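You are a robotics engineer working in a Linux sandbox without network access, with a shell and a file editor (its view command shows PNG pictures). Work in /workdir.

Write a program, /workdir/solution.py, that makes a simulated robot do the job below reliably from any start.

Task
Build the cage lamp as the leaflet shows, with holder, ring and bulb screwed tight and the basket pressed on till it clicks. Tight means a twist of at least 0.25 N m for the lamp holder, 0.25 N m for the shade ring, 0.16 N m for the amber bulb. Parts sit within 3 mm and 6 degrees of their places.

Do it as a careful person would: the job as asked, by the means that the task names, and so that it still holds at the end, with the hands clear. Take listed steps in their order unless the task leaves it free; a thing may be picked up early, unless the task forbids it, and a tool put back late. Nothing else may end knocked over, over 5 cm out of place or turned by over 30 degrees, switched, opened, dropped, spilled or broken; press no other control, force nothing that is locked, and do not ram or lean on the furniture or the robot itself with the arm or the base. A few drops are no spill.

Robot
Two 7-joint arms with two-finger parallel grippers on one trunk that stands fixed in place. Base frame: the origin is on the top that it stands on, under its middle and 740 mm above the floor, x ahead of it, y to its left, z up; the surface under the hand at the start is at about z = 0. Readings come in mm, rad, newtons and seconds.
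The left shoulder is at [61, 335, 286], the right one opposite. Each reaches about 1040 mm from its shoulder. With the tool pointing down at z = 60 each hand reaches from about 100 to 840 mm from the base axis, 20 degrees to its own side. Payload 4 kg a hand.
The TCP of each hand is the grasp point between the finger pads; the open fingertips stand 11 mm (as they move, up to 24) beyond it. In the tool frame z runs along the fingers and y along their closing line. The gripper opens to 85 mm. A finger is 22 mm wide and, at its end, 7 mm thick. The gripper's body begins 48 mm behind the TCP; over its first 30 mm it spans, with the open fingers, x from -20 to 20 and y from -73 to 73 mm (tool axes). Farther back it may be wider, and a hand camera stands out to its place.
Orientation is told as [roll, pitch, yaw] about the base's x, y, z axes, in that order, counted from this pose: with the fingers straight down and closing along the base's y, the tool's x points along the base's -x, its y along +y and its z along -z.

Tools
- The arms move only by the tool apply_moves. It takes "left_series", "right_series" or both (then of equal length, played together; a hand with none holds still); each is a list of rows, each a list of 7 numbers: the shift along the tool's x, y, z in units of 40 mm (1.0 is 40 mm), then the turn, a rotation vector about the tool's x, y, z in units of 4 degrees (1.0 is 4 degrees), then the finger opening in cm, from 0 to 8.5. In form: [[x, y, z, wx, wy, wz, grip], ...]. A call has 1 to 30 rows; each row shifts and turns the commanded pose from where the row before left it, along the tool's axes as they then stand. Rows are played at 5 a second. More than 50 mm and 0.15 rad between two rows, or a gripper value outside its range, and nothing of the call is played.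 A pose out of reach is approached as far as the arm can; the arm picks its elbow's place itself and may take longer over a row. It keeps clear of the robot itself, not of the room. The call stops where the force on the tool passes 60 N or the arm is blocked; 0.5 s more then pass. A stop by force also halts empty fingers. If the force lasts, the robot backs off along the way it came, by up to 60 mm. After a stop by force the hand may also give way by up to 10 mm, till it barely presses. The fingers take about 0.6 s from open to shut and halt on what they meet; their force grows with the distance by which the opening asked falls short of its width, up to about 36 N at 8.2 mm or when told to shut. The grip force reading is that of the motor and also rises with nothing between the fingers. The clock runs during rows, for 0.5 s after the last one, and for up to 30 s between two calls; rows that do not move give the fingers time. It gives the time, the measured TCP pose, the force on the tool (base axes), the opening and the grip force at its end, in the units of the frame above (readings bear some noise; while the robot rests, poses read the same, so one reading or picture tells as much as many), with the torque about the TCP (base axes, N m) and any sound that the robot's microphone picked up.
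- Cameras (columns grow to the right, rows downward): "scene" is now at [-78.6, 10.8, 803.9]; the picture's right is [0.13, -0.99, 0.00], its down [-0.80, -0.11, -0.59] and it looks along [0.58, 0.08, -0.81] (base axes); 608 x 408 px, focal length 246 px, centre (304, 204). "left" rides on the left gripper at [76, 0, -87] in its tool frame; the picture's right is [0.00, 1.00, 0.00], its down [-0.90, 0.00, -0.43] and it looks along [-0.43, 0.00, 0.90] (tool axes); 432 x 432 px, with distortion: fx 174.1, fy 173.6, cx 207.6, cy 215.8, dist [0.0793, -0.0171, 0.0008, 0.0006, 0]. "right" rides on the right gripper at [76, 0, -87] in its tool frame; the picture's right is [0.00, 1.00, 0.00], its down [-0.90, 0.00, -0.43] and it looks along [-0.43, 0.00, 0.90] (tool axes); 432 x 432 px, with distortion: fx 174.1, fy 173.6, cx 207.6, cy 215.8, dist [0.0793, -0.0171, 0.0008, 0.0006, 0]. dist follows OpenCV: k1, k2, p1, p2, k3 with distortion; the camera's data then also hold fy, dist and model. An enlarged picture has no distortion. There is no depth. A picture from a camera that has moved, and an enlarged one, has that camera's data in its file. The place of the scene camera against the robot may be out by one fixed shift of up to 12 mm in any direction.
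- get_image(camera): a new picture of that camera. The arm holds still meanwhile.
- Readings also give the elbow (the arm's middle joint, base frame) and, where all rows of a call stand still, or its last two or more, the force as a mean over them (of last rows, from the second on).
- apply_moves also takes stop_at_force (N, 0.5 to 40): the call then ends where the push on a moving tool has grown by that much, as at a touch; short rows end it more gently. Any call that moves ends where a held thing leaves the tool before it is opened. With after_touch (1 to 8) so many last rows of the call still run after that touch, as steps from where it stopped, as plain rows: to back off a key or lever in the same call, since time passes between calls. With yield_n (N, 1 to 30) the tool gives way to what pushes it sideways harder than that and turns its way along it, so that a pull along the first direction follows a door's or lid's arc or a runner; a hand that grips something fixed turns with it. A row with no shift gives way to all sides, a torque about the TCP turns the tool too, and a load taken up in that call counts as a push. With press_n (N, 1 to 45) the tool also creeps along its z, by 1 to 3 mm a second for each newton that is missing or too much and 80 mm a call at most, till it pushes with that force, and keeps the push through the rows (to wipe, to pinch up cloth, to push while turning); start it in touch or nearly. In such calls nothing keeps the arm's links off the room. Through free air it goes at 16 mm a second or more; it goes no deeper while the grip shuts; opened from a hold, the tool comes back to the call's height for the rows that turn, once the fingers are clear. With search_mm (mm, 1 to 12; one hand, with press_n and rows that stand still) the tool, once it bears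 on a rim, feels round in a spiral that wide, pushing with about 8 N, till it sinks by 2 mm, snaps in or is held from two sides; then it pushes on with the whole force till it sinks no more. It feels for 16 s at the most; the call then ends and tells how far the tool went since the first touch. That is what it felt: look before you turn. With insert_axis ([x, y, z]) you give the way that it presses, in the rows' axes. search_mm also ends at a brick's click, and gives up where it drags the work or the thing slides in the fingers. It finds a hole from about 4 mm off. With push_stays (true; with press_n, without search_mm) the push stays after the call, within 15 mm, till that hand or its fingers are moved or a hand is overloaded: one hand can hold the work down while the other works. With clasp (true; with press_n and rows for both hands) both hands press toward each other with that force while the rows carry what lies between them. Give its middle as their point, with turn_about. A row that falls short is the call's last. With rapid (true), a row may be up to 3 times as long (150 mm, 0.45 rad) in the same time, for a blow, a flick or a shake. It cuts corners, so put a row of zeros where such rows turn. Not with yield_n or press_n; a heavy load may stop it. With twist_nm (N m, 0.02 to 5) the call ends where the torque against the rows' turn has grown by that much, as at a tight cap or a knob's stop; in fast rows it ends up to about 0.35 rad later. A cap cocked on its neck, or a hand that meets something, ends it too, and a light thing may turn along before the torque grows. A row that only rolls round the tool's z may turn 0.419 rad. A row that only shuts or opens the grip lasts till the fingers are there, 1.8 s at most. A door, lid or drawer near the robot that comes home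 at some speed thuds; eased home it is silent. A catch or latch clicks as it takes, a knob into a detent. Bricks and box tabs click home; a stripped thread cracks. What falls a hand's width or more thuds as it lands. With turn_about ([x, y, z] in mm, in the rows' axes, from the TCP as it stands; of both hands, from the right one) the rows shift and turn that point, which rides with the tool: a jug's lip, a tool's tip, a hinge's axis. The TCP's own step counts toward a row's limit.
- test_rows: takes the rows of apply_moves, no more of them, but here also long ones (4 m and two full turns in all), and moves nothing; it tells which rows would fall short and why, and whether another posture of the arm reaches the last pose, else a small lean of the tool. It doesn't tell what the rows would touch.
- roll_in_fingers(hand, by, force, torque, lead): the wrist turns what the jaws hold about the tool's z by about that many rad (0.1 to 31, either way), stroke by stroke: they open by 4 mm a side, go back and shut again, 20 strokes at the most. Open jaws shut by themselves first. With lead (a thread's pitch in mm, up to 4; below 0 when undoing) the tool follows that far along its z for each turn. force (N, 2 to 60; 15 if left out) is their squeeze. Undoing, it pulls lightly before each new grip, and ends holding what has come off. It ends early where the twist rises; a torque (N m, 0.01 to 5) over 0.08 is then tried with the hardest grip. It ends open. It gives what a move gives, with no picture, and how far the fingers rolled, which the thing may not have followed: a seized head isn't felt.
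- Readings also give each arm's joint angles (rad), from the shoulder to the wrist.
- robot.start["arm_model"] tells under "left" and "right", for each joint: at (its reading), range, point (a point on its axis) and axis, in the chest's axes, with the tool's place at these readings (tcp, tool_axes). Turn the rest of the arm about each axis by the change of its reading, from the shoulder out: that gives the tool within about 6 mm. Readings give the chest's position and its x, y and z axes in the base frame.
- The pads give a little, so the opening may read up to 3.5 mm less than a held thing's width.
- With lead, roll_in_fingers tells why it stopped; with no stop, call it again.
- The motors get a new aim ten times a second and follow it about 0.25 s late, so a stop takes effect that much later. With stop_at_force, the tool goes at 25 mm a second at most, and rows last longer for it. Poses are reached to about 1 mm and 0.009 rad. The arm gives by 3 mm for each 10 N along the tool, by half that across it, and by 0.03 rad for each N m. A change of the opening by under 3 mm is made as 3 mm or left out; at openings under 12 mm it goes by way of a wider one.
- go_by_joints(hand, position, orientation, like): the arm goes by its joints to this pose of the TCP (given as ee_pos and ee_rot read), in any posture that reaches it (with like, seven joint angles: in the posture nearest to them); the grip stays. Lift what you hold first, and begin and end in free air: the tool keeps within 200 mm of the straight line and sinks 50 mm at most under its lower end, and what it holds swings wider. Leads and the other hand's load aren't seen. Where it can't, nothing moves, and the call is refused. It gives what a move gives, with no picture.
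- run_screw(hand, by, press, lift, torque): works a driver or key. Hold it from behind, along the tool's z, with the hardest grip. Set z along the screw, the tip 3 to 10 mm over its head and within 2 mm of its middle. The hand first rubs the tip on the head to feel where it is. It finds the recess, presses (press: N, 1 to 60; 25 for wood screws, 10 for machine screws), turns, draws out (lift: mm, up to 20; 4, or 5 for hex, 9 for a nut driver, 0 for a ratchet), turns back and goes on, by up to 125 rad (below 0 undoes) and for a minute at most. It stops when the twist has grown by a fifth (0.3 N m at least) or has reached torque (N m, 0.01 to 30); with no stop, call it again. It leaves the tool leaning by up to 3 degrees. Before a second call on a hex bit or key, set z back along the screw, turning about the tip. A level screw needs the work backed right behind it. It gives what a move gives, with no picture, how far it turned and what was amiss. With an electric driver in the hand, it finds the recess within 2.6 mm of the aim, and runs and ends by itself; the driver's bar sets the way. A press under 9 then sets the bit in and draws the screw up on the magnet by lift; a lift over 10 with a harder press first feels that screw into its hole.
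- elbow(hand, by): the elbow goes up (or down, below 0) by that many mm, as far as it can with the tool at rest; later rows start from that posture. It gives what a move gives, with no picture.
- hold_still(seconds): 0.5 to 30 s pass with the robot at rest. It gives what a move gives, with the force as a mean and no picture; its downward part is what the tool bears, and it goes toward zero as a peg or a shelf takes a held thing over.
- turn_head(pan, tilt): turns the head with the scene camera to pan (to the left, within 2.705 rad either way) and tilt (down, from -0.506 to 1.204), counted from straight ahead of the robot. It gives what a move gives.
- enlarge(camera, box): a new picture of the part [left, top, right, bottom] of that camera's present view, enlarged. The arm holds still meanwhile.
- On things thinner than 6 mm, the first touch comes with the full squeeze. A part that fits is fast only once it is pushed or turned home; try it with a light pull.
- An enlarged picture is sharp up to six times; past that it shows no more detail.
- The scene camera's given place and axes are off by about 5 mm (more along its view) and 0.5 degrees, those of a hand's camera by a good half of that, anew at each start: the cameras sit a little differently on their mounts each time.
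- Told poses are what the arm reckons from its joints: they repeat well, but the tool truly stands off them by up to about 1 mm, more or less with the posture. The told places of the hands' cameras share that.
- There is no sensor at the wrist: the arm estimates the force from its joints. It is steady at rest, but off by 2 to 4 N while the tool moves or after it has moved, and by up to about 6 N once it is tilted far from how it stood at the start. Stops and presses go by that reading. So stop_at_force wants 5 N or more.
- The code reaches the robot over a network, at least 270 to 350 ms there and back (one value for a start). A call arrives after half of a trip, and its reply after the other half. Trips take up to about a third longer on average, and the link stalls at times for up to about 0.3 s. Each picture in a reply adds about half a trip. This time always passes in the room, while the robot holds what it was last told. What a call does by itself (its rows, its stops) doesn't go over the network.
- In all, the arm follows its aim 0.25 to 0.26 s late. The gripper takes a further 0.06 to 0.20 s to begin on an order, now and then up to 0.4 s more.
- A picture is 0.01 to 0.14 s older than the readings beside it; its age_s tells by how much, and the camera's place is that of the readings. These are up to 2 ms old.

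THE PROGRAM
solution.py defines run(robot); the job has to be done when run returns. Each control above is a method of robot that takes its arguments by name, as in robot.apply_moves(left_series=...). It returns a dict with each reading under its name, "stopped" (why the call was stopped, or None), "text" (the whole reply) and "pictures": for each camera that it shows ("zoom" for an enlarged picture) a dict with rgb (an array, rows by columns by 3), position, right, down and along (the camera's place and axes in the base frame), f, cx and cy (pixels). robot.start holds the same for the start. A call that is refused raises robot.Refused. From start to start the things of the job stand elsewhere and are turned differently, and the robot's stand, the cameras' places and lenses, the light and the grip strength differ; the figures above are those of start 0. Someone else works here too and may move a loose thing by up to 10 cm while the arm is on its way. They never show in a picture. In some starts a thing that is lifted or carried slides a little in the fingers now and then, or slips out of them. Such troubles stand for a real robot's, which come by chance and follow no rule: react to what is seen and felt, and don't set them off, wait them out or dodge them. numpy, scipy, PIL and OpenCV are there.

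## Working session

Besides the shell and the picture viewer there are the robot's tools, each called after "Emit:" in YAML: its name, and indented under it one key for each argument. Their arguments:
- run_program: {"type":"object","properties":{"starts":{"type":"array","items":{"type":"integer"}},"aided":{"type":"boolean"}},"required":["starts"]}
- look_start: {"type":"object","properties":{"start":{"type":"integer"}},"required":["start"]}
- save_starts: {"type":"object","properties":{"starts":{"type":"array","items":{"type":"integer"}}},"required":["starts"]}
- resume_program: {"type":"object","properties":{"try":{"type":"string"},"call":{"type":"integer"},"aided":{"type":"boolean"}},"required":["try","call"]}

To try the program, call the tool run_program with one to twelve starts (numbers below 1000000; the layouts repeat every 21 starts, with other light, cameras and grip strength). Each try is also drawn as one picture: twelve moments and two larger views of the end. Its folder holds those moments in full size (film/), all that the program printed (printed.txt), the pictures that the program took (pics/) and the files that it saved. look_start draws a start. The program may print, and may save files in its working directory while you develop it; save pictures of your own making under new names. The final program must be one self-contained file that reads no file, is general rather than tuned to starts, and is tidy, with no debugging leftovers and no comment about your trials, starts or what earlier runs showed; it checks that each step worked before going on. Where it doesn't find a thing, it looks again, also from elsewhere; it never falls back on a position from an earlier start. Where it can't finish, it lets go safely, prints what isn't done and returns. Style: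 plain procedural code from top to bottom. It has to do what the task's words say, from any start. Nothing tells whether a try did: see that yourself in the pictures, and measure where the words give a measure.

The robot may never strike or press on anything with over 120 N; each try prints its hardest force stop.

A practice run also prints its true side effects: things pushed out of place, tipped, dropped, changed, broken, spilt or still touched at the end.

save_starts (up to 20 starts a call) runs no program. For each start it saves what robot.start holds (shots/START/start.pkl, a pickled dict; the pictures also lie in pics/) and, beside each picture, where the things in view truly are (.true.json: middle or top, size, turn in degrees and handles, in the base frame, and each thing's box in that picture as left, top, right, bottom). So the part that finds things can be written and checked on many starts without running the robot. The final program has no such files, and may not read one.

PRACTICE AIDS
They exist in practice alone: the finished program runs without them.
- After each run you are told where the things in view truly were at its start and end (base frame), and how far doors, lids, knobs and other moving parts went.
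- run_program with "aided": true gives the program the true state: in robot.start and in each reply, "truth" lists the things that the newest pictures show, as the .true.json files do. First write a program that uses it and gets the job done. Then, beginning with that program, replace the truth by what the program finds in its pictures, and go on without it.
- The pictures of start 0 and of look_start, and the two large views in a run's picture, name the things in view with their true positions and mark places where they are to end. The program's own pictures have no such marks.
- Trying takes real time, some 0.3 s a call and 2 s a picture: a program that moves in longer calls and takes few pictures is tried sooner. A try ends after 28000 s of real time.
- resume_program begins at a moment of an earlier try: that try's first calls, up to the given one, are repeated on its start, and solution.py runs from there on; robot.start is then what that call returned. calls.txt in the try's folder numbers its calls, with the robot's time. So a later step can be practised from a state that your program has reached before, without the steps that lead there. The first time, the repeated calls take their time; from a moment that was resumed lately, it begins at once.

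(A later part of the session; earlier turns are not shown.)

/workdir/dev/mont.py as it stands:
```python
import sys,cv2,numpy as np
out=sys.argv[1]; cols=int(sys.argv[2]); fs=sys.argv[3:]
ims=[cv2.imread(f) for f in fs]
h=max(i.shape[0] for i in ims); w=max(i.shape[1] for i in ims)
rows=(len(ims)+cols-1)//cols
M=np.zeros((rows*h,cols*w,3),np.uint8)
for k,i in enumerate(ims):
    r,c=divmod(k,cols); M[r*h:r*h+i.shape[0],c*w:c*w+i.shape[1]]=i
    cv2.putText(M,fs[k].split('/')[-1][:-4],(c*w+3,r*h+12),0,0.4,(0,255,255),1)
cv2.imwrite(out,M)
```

View /tmp/m.png

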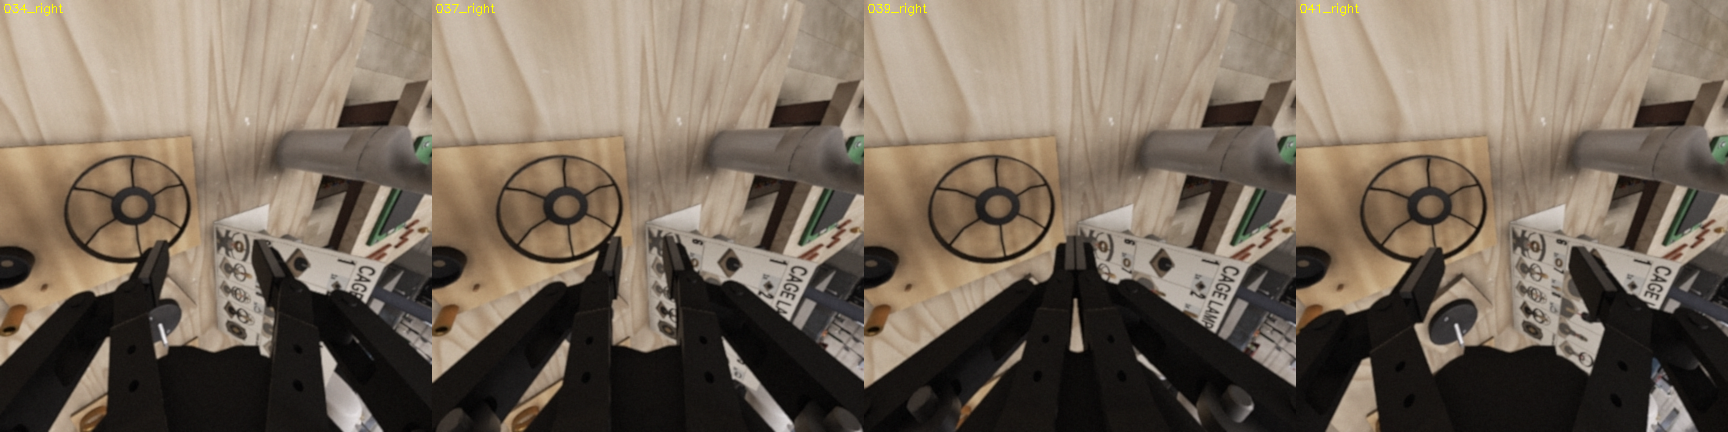

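```bash
cd /workdir; cd runs/009_start0; python3 ../../dev/mont.py /tmp/m.png 4 base_90_60.png crown_90_60.png basket_-90_65.png basket_-30_55.png holder_90_55.png bulb_-90_50.png hand1.png hand2.png
```

```text
(no output)
```

View /tmp/m.png

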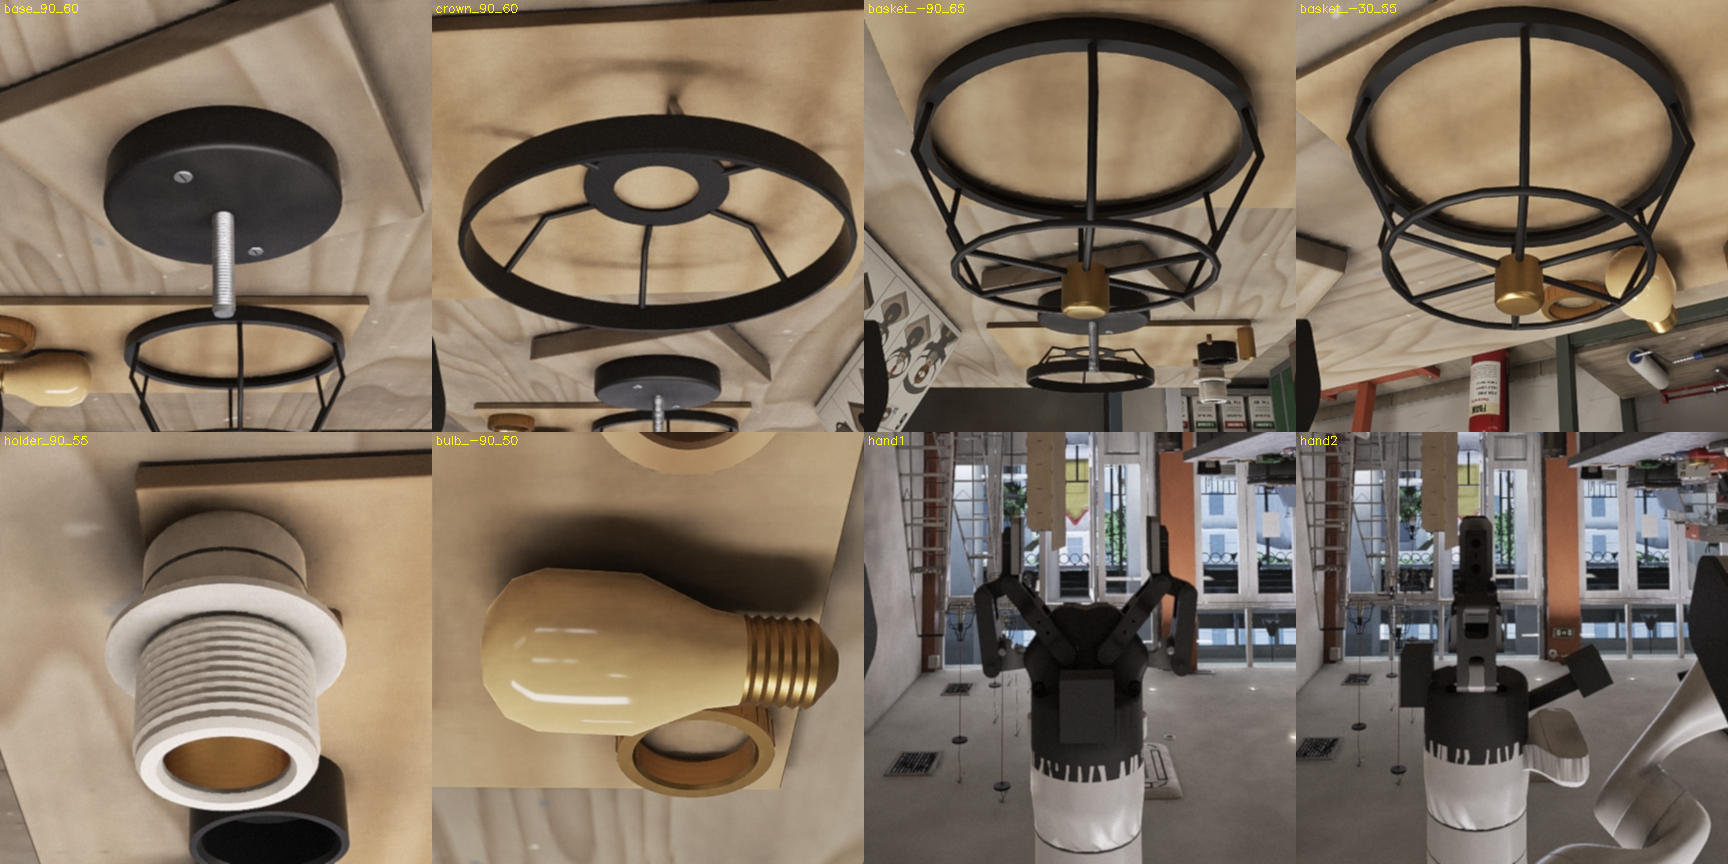

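```bash
cd /workdir && cat > dev/fit1.py <<'E'
import pickle,glob,cv2,numpy as np
from scipy.spatial.transform import Rotation as Rot
from scipy.optimize import least_squares
def unit(v):
    v = np.asarray(v, float)
    return v / np.maximum(np.linalg.norm(v, axis=-1, keepdims=True), 1e-9)
def turn(v): return Rot.from_rotvec(v).as_matrix()
def cam(pic,fix=np.zeros(6)):
    C=np.array([pic['right'],pic['down'],pic['along']],float).T
    C=Rot.from_matrix(C).as_matrix()
    return np.array(pic['position'],float)+C@fix[:3], C@turn(fix[3:])
def project(pic,P,fix=np.zeros(6)):
    e,C=cam(pic,fix); v=(np.asarray(P,float)-e)@C
    return v[...,:2]/v[...,2:]*pic['f']+[pic['cx'],pic['cy']]
def ray(pic,uv,fix=np.zeros(6)):
    e,C=cam(pic,fix); uv=np.asarray(uv,float)
    d=np.concatenate([(uv-[pic['cx'],pic['cy']])/pic['f'],np.ones(uv.shape[:-1]+(1,))],-1)@C.T
    return e,d
def hit(pic,uv,n,c,fix=np.zeros(6)):
    e,d=ray(pic,uv,fix); n=np.array(n,float)
    return e+d*((c-e@n)/(d@n))[...,None]
E
python3 - <<'E'
import sys; sys.path.insert(0,'/workdir/dev')
from fit1 import *
p=pickle.load(open('/workdir/runs/009_start0/hand2.pkl','rb'))
o=np.array([1296,432])
for n,uv in dict(tip=(1474,517),cam1=(1594,645),cam2=(1613,682),cam3=(1585,698),cam4=(1565,660),box1=(1401,645),box2=(1401,707),body1=(1425,700),body2=(1528,700),vis1=(1560,710),vis2=(1588,750),vis3=(1586,785),vis4=(1530,772),palm=(1474,606),bodytop=(1474,668)).items():
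    P=hit(p,np.array(uv)-o,[0,1,0],100); print(n,np.round([500-P[0],300-P[2]]))
p=pickle.load(open('/workdir/runs/009_start0/hand1.pkl','rb'))
o=np.array([864,432])
for n,uv in dict(tipin=(1022,517),tipout=(1013,517),f1=(1003,532),f2=(1001,570),k1=(978,590),k2=(976,600),k3=(984,670),palm=(1087,606),l1=(1020,580),l2=(1055,625),b=(1030,700)).items():
    P=hit(p,np.array(uv)-o,[0,1,0],100); print(n,np.round([500-P[0],300-P[2]]))
for uv in ((1060,742),(1115,742)):
    P=hit(p,np.array(uv)-o,[0,1,0],45); print('box',np.round([500-P[0],300-P[2]]))
E
```

```text
tip [ 1. 10.]
cam1 [ 89. -82.]
cam2 [ 102. -108.]
cam3 [  82. -120.]
cam4 [ 67. -93.]
box1 [-51. -82.]
box2 [ -51. -126.]
body1 [ -34. -121.]
body2 [  40. -121.]
vis1 [  63. -128.]
vis2 [  83. -156.]
vis3 [  82. -180.]
vis4 [  42. -171.]
palm [  1. -54.]
bodytop [  2. -98.]
tipin [-41.   9.]
tipout [-47.   9.]
f1 [-53.  -1.]
f2 [-55. -27.]
k1 [-70. -40.]
k2 [-71. -47.]
k3 [-65. -94.]
palm [  4. -51.]
l1 [-42. -34.]
l2 [-18. -64.]
b [ -34. -113.]
box [ -12. -120.]
box [  20. -120.]
```

```bash
cd /workdir && cat >> dev/fit1.py <<'E'
def make_shape(loops,lines=()):
    loops=[np.array(l,float) for l in loops]
    R=max(l[:,0].max() for l in loops)+2; H=max(l[:,1].max() for l in loops)+2
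    g=np.zeros((int((H+2)*4),int(R*4)),np.uint8)
    for l in loops:
        m=l.copy(); m[m[:,0]==0,0]=-2
        cv2.fillPoly(g,[np.round((m+[0,2])*4*16).astype(np.int32)],1,shift=4)
    g=cv2.erode(g,np.ones((3,3),np.uint8))
    return dict(loops=loops,solid=g>0,lines=lines)
def outline(shape,eye,step):
    rho,phi0=np.hypot(*eye[:2])+1e-6,np.arctan2(eye[1],eye[0])
    P,T,ID=[],[],[]
    for li,l in enumerate(shape['loops']):
        d=np.roll(l,-1,0)-l; n=unit(np.c_[d[:,1],-d[:,0]])
        for i,(r,z) in enumerate(l):
            if r>0:
                m=max(12,int(2*np.pi*r/step)); a=np.arange(m)*2*np.pi/m
                f=[n[k,0]*(rho*np.cos(a-phi0)-r)+n[k,1]*(eye[2]-z) for k in (i-1,i)]
                sharp=n[i-1]@n[i]<0.8 or n[i-1]@n[i]>0.9999
                a=a[(f[0]*f[1]<0)|(sharp&(f[0]>0))]
                P.append(np.c_[r*np.cos(a),r*np.sin(a),a*0+z]);T.append(np.c_[-np.sin(a),np.cos(a),a*0]); ID.append(np.c_[a*0+li,a*0+i,a*0,a])
            if abs(n[i,0])>0.05 and r+d[i,0]/2>0:
                c=(r-n[i,1]*(eye[2]-z)/n[i,0])/rho
                m=int(np.linalg.norm(d[i])/step+0.5)
                if abs(c)<1 and m and n[i,0]>0:
                    t=(np.arange(m)+.5)/m; s=l[i]+t[:,None]*d[i]
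                    for a in (phi0+np.arccos(c),phi0-np.arccos(c)):
                        P.append(np.c_[s[:,0]*np.cos(a),s[:,0]*np.sin(a),s[:,1]]);T.append(np.tile(unit([d[i,0]*np.cos(a),d[i,0]*np.sin(a),d[i,1]]),(m,1))); ID.append(np.c_[t*0+li,t*0+i,t,t*0+a])
    P,T,ID=np.vstack(P),np.vstack(T),np.vstack(ID)
    g=shape['solid']; ts=np.r_[np.arange(.6,12,.6),np.arange(12,190,1.2)]
    Q=P[:,None]+unit(eye-P)[:,None]*ts[:,None]
    ri=np.clip((np.hypot(Q[...,0],Q[...,1])*4+.5).astype(int),0,g.shape[1]-1); zi=np.clip(((Q[...,2]+2)*4+.5).astype(int),0,g.shape[0]-1)
    ok=~g[zi,ri].any(1)
    return P[ok],T[ok],ID[ok]
def features(pic):
    if 'feat' not in pic:
        pic['feat']=cv2.GaussianBlur(np.log(pic['rgb'].astype(np.float32)+25),(0,0),0.9)
    return pic['feat']
def edge_search(pic,uv,nrm,L):
    s=np.arange(-L-2,L+3,dtype=np.float32); F=features(pic); tan=nrm[:,::-1]*[1,-1]
    v=0
    for k in (-1.5,0,1.5):
        xy=(uv[:,None]+nrm[:,None]*s[:,None]+k*tan[:,None]).astype(np.float32)
        v=v+cv2.remap(F,xy[...,0],xy[...,1],cv2.INTER_LINEAR,borderMode=cv2.BORDER_REPLICATE)/3
    g=np.linalg.norm(v[:,2:]-v[:,:-2],axis=2)/2
    peak=(g[:,1:-1]>=g[:,:-2])&(g[:,1:-1]>g[:,2:])
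    sc=peak*g[:,1:-1]/(g[:,1:-1]+.04)*np.exp(-.5*(s[2:-2]/(L*.6))**2)
    k=sc.argmax(1); i=np.arange(len(k)); a,b,c=g[i,k],g[i,k+1],g[i,k+2]
    off=s[k+2]+np.clip(.5*(a-c)/np.minimum(a-2*b+c,-1e-6),-.5,.5)
    return off,b*peak[i,k]
def draw(pic,uv,scale=2,col=(0,255,0),im=None):
    if im is None: im=cv2.resize(pic['rgb'][:,:,::-1],None,fx=scale,fy=scale,interpolation=cv2.INTER_CUBIC)
    for u in uv:
        if np.abs(u).max()<2000: cv2.circle(im,tuple(np.round(((u+.5)*scale-.5)*16).astype(int)),16,col,-1,cv2.LINE_AA,4)
    return im
def tile(ims,cols,out='/tmp/m.png'):
    ims=list(ims); h=max(i.shape[0] for i in ims); w=max(i.shape[1] for i in ims)
    M=np.zeros(((len(ims)+cols-1)//cols*h,cols*w,3),np.uint8)
    for k,i in enumerate(ims): M[k//cols*h:k//cols*h+i.shape[0],k%cols*w:k%cols*w+i.shape[1]]=i
    cv2.imwrite(out,M)
E
cat > dev/geo.py <<'E'
import sys; sys.path.insert(0,'/workdir/dev')
from fit1 import *
import json,os
def load(pat,extra=()):
    L=[]
    for f in sorted(glob.glob('/workdir/runs/009_start0/%s_*.pkl'%pat)): L.append(pickle.load(open(f,'rb')))
    for e in extra:
        z=pickle.load(open('/workdir/runs/007_start0/%s.pkl'%e,'rb'))[1]; z['camera']='left' if any(k in e for k in('ring','bulb','basket','nest')) else 'right'; L.append(z)
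    return L
DEF={
'base':(dict(R=50,z0=18,z1=36,c=1.5,r=5,zr=88,rt=4),lambda R,z0,z1,c,r,zr,rt:[[(0,z0),(R,z0),(R,z1-c),(R-c,z1),(r,z1),(r,zr),(rt,90),(0,90)]],[460,22,0],[0,0,1],load('base',['A_lamp_base'])),
'stem':(dict(R=10,r=5.6,rc=6.7,c=1.2),lambda R,r,rc,c:[[(rc,0),(R,0),(R,36),(rc,36),(r,36-c),(r,c)]],[647,-128,9],[0,0,1],load('stem',['A_brass_stem','B_brass_stem'])),
'cup':(dict(R=26,r=23.5,h=5.5,f=2,H=23),lambda R,r,h,f,H:[[(h,0),(R,0),(R,H),(r,H),(r,f),(h,f)]],[630,-211,9],[0,0,1],load('cup',['A_holder_cup','B_holder_cup'])),
'holder':(dict(R0=19.5,z1=24,z2=27,RF=27.5,R=20,z3=55,rt=18.3,rc=15.3,r=14,c=1.5,zf=32,H=58),lambda R0,z1,z2,RF,R,z3,rt,rc,r,c,zf,H:[[(0,0),(R0,0),(R0,z1),(RF,z1),(RF,z2),(R,z2),(R,z3),(rt,H),(rc,H),(r,H-c),(r,zf),(4,zf),(0,zf)]],[644,-328,9],[0,0,1],load('holder',['A_lamp_holder','B_lamp_holder'])),
'ring':(dict(R=26.7,r=20.3,rc=21.3,c=1.2,H=13),lambda R,r,rc,c,H:[[(rc,0),(R,0),(R,H),(rc,H),(r,H-c),(r,c)]],[635,251,9],[0,0,1],load('ring',['A_shade_ring'])),
'crown':(dict(r=20.8,R=34,t=2.5,r1=83,r2=86,z1=31,z2=44),lambda r,R,t,r1,r2,z1,z2:[[(r,0),(R,0),(R,t),(r,t)],[(r1,z1),(r2,z1),(r2,z2),(r1,z2)]],[461,-259,9],[0,0,1],load('crown',['A_cage_crown'])),
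'basket':(dict(r1=83,r2=90,z1=11,rh=70,zh=82,w=2,rk=11,zk=82,H=104,c=2),lambda r1,r2,z1,rh,zh,w,rk,zk,H,c:[[(r1,0),(r2,0),(r2,z1),(r1,z1)],[(rh+w*np.cos(a),zh+w*np.sin(a)) for a in np.arange(12)*np.pi/6],[(0,zk),(rk,zk),(rk,H-c),(rk-c,H),(0,H)]],[450,303,9],[0,0,1],load('basket',['A_cage_basket'])),
'bulb':(dict(r0=5,z1=5,rc=13,z2=25,rn=13.3,z3=35,z4=58,R=22.5,z5=82,r6=19,z6=92,r7=11,z7=97.5),lambda r0,z1,rc,z2,rn,z3,z4,R,z5,r6,z6,r7,z7:[[(0,0),(r0,0),(rc,z1),(rc,z2),(rn,z3),(R,z4),(R,z5),(r6,z6),(r7,z7),(0,99)]],[622+49.3,317-4,31.5],[-1,.085,0],load('bulb',['A_amber_bulb','B_bulb'])),
}
def frame(u):
    u=unit(u); x=unit(np.cross([0,1,0.01],u)); return np.c_[x,np.cross(u,x),u]
FIX=pickle.load(open('/tmp/fix.pkl','rb')) if os.path.exists('/tmp/fix.pkl') else {'left':np.zeros(6),'right':np.zeros(6)}
def solve(name,cal=False,Ls=(14,10,8,6,5,4,3,3)):
    par,fn,pos,u,pics=DEF[name]; keys=list(par); x0=np.array([par[k] for k in keys],float); n=len(keys)
    R0=frame(u); X=np.r_[x0,np.zeros(5),FIX['left'],FIX['right'],np.zeros(3*len(pics))]; X0=X.copy()
    sig=np.r_[np.full(n,3.),[3,3,.2 if name!='bulb' else 1],[.003,.003] if name!='bulb' else [.05,.05],np.tile([3,3,3,.005,.005,.005] if cal else [.3,.3,.3,1e-3,1e-3,1e-3],2),np.full(3*len(pics),.5)]
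    def un(X,k):
        fx=X[n+5:n+11] if pics[k]['camera']=='left' else X[n+11:n+17]
        return np.array(pos)+X[n:n+3]+X[n+17+3*k:n+20+3*k],R0@turn([X[n+3],X[n+4],0]),fx
    def pts(loops,ID):
        P=np.zeros((len(ID),2))
        for li,l in enumerate(loops):
            l=np.array(l,float); m=ID[:,0]==li; i=ID[m,1].astype(int); t=ID[m,2:3]
            P[m]=l[i]*(1-t)+l[(i+1)%len(l)]*t
        return np.c_[P[:,0]*np.cos(ID[:,3]),P[:,0]*np.sin(ID[:,3]),P[:,1]]
    for it,L in enumerate(Ls):
        sh=make_shape(fn(*X[:n])); obs=[]
        for k,pic in enumerate(pics):
            p,R,fx=un(X,k); e,_=cam(pic,fx); sc=pic['f']/np.linalg.norm(e-p)
            P,T,ID=outline(sh,R.T@(e-p),5/sc); uv=project(pic,P@R.T+p,fx); t=unit(project(pic,(P+T*.1)@R.T+p,fx)-uv); nr=t[:,::-1]*[1,-1]
            ok=(uv>3).all(1)&(uv<428).all(1); uv,nr,ID=uv[ok],nr[ok],ID[ok]
            off,g=edge_search(pic,uv,nr,L); obs.append((ID,uv+nr*off[:,None],nr,g/(g+.03),uv))
        def res(X):
            lo=fn(*X[:n]); out=[]
            for k,(ID,uv,nr,w,_) in enumerate(obs):
                p,R,fx=un(X,k); r=((project(pics[k],pts(lo,ID)@R.T+p,fx)-uv)*nr).sum(1); c=L/4
                out.append(w*np.sign(r)*c*np.sqrt(np.log1p((r/c)**2))*.6)
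            return np.r_[np.concatenate(out),(X-X0)/sig*np.r_[np.full(n,8 if it<2 else 1),np.ones(len(X)-n)]]
        X=least_squares(res,X,x_scale=sig,max_nfev=8).x
    print(name,{k:round(float(v),1) for k,v in zip(keys,X)},'pos',np.round(X[n:n+5],2),'\n  fix',np.round(X[n+5:n+17],4),'\n  view',np.round(X[n+17:],1))
    if cal: pickle.dump({'left':X[n+5:n+11],'right':X[n+11:n+17]},open('/tmp/fix.pkl','wb'))
    return [draw(p,o[4],1.4) for p,o in zip(pics,obs)]
if __name__=='__main__':
    ims=[]
    for a in sys.argv[1:]:
        ims+=solve(a.rstrip('+'),a.endswith('+'))[-3:]
    tile(ims,3)
E
python3 dev/geo.py base+
```

```text
base {'R': 53.0, 'z0': 19.3, 'z1': 39.9, 'c': 0.0, 'r': 4.9, 'zr': 87.5, 'rt': 4.2} pos [-0.63  0.56 -0.03  0.   -0.  ] 
  fix [-1.8892e+00  1.6600e+00 -6.0226e+00  6.3000e-03 -1.2000e-03  1.4000e-03
 -1.5511e+00 -1.1860e+00  3.3778e+00  2.3000e-03 -1.3000e-03  3.1000e-03] 
  view [ 0.1 -0.1 -1.7  0.1 -0.3  0.8 -0.4  0.3  0.5 -0.6  0.2 -0.7 -0.2 -0.4
  1.   0.7 -0.3 -0.1  0.3  0.7 -0.1]
```

View /tmp/m.png

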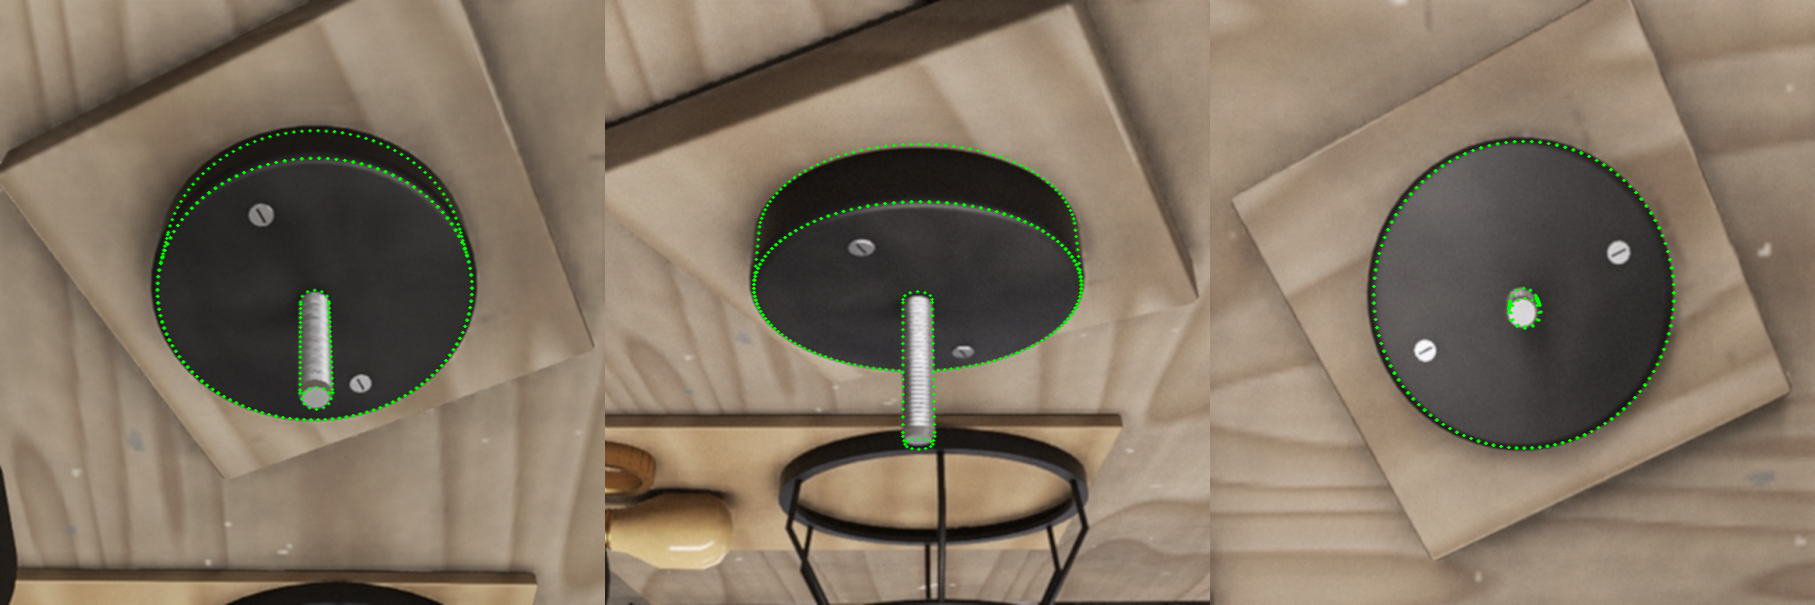

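```bash
cd /workdir && sed -i "s/pic\['f'\]+\[pic\['cx'\],pic\['cy'\]\]/pic['f']+[pic['cx']-.5,pic['cy']-.5]/; s/uv-\[pic\['cx'\],pic\['cy'\]\]/uv-[pic['cx']-.5,pic['cy']-.5]/" dev/fit1.py && sed -i "s/R=50,z0=18,z1=36,c=1.5/R=55,z0=18,z1=40,c=2/" dev/geo.py && rm /tmp/fix.pkl; python3 dev/geo.py base+ base+ >/dev/null;  python3 dev/geo.py base+;  python3 dev/geo.py stem cup holder ring | grep -v view
```

```text
base {'R': 54.3, 'z0': 21.4, 'z1': 40.4, 'c': 0.0, 'r': 4.9, 'zr': 86.7, 'rt': 4.2} pos [-0.31  0.42  0.04 -0.   -0.  ] 
  fix [-2.0660e+00 -1.8598e+00 -2.1178e+00 -6.9000e-03 -1.6000e-03  2.2000e-03
 -2.6256e+00 -2.9361e+00  1.2508e+00 -5.5000e-03  2.6000e-03  5.8000e-03] 
  view [ 0.2  0.2  0.2 -0.1  0.1  0.1 -0.  -0.5  0.  -0.1  0.   0.  -0.3  0.
 -0.1  0.1 -0.  -0.1  0.1  0.1  0.1]
stem {'R': 10.0, 'r': 5.4, 'rc': 6.6, 'c': 2.0} pos [ 0.31 -0.63 -0.02  0.   -0.  ] 
  fix [-2.0660e+00 -1.8598e+00 -2.1178e+00 -6.9000e-03 -1.6000e-03  2.2000e-03
 -2.6335e+00 -2.7036e+00  1.2426e+00 -5.7000e-03  2.4000e-03  5.7000e-03] 
cup {'R': 25.9, 'r': 23.4, 'h': 5.5, 'f': 3.0, 'H': 22.9} pos [-0.12 -0.78 -0.03 -0.   -0.  ] 
  fix [-2.0660e+00 -1.8598e+00 -2.1178e+00 -6.9000e-03 -1.6000e-03  2.2000e-03
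 -2.6191e+00 -2.6606e+00  1.2902e+00 -5.0000e-03  2.4000e-03  5.6000e-03] 
holder {'R0': 19.5, 'z1': 25.3, 'z2': 27.4, 'RF': 27.6, 'R': 20.2, 'z3': 52.5, 'rt': 18.5, 'rc': 14.9, 'r': 13.8, 'c': 1.6, 'zf': 32.8, 'H': 56.5} pos [ 0.32 -0.04  0.12  0.   -0.  ] 
  fix [-2.0660e+00 -1.8598e+00 -2.1178e+00 -6.9000e-03 -1.6000e-03  2.2000e-03
 -2.5824e+00 -2.9299e+00  1.2498e+00 -3.7000e-03  1.9000e-03  5.7000e-03] 
  0.1]
ring {'R': 27.0, 'r': 20.4, 'rc': 21.6, 'c': 2.7, 'H': 12.9} pos [-0.43  0.02 -0.01  0.    0.  ] 
  fix [-2.0689e+00 -1.8290e+00 -2.1162e+00 -6.8000e-03 -1.6000e-03  2.2000e-03
 -2.6256e+00 -2.9361e+00  1.2508e+00 -5.5000e-03  2.6000e-03  5.8000e-03] 
```

View /tmp/m.png

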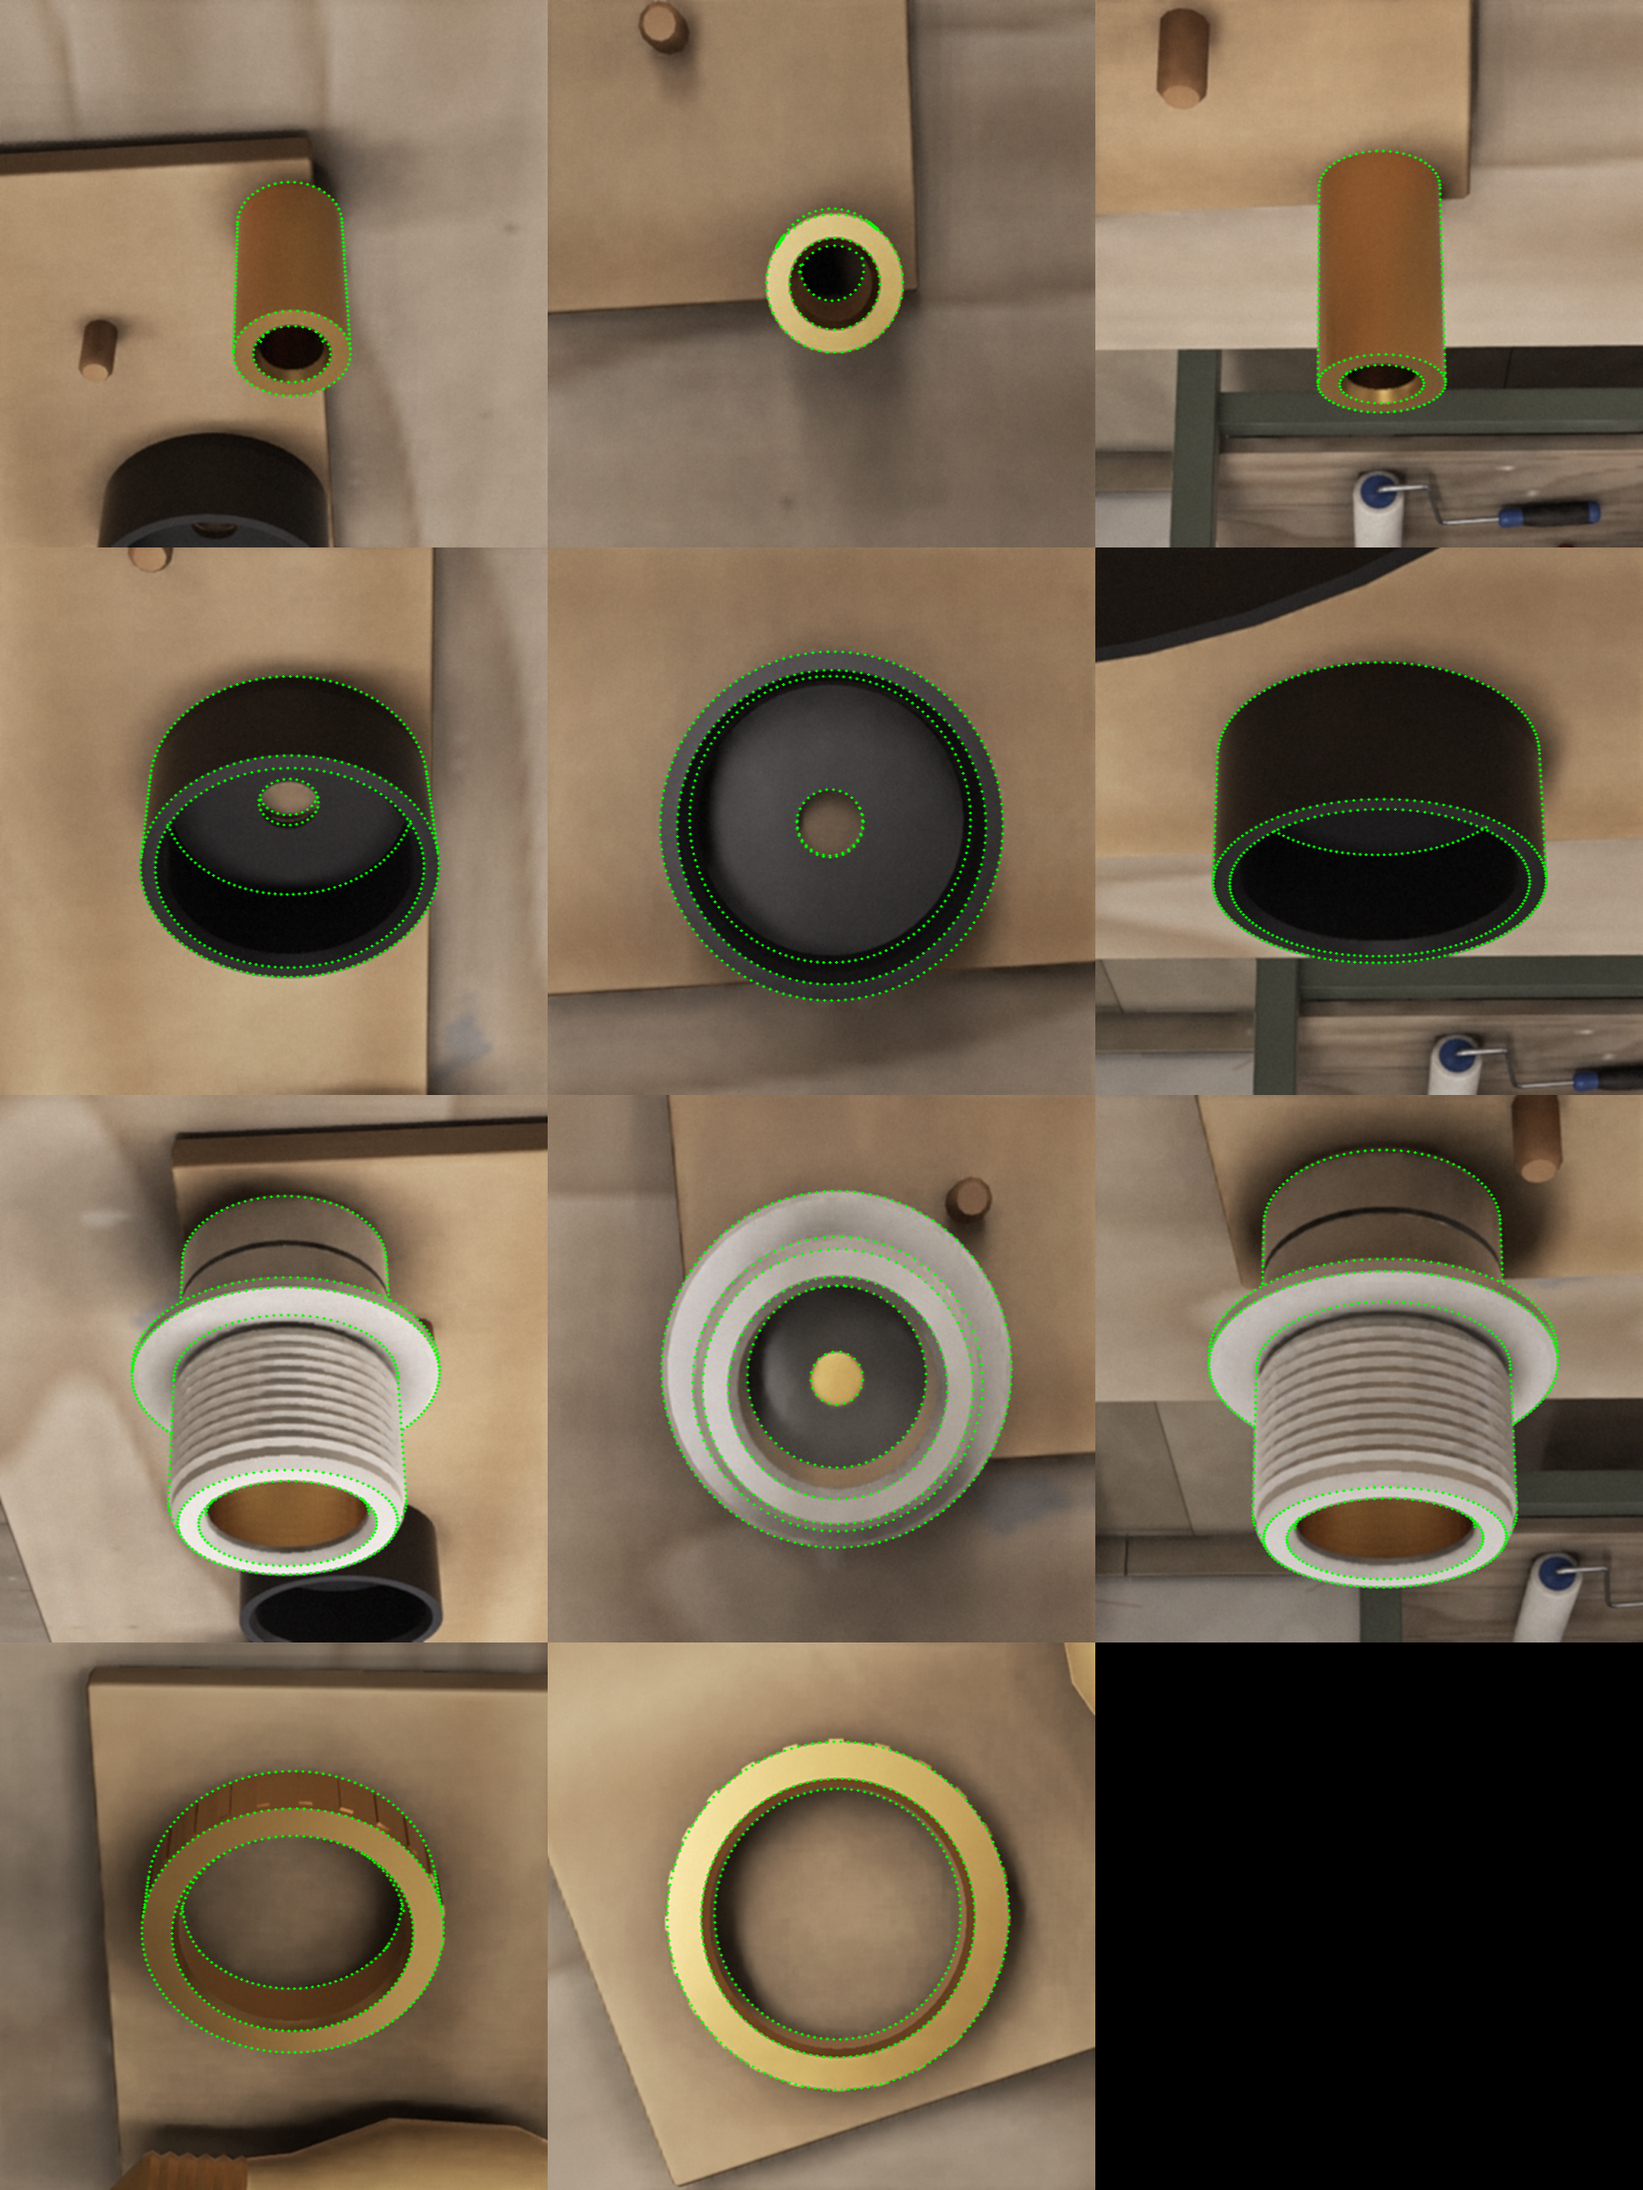

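```bash
cd /workdir && sed -i "s/np.log(pic\['rgb'\].astype(np.float32)+25)/pic['rgb'].astype(np.float32)\/110/" dev/fit1.py && sed -i "s/R=55,z0=18,z1=40,c=2/R=55,z0=20,z1=40,c=1.5/" dev/geo.py; python3 dev/geo.py base+ >/dev/null;  python3 dev/geo.py base+ holder stem cup ring| grep -E "^[a-z]";  python3 dev/geo.py crown basket bulb | grep -E "^[a-z]"
```

```text
base {'R': 54.4, 'z0': 21.4, 'z1': 40.6, 'c': 0.0, 'r': 4.8, 'zr': 86.3, 'rt': 4.1} pos [-0.29  0.42  0.03  0.   -0.  ] 
holder {'R0': 19.5, 'z1': 25.2, 'z2': 27.3, 'RF': 27.6, 'R': 20.2, 'z3': 52.2, 'rt': 18.5, 'rc': 15.0, 'r': 13.8, 'c': 1.8, 'zf': 32.6, 'H': 56.4} pos [ 0.32 -0.04  0.12  0.   -0.  ] 
stem {'R': 10.0, 'r': 5.5, 'rc': 6.6, 'c': 2.4} pos [ 0.23 -0.64 -0.04  0.   -0.  ] 
cup {'R': 26.0, 'r': 23.4, 'h': 5.5, 'f': 3.1, 'H': 22.9} pos [-0.18 -0.78 -0.04 -0.   -0.  ] 
ring {'R': 27.0, 'r': 20.4, 'rc': 21.7, 'c': 2.9, 'H': 12.9} pos [-0.47  0.02 -0.01  0.    0.  ] 
crown {'r': 20.8, 'R': 36.1, 't': 2.1, 'r1': 86.3, 'r2': 88.8, 'z1': 27.5, 'z2': 42.9} pos [ 0.18  0.15 -0.01  0.   -0.  ] 
basket {'r1': 85.1, 'r2': 93.2, 'z1': 11.8, 'rh': 67.8, 'zh': 84.0, 'w': 0.0, 'rk': 11.9, 'zk': 80.7, 'H': 103.5, 'c': 2.2} pos [-0.42  0.14 -0.02 -0.   -0.  ] 
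bulb {'r0': 5.0, 'z1': 7.6, 'rc': 12.6, 'z2': 26.6, 'rn': 14.1, 'z3': 35.8, 'z4': 55.9, 'R': 22.6, 'z5': 82.0, 'r6': 19.1, 'z6': 90.9, 'r7': 11.2, 'z7': 96.9} pos [-0.23 -0.98 -0.23 -0.01 -0.  ] 
```

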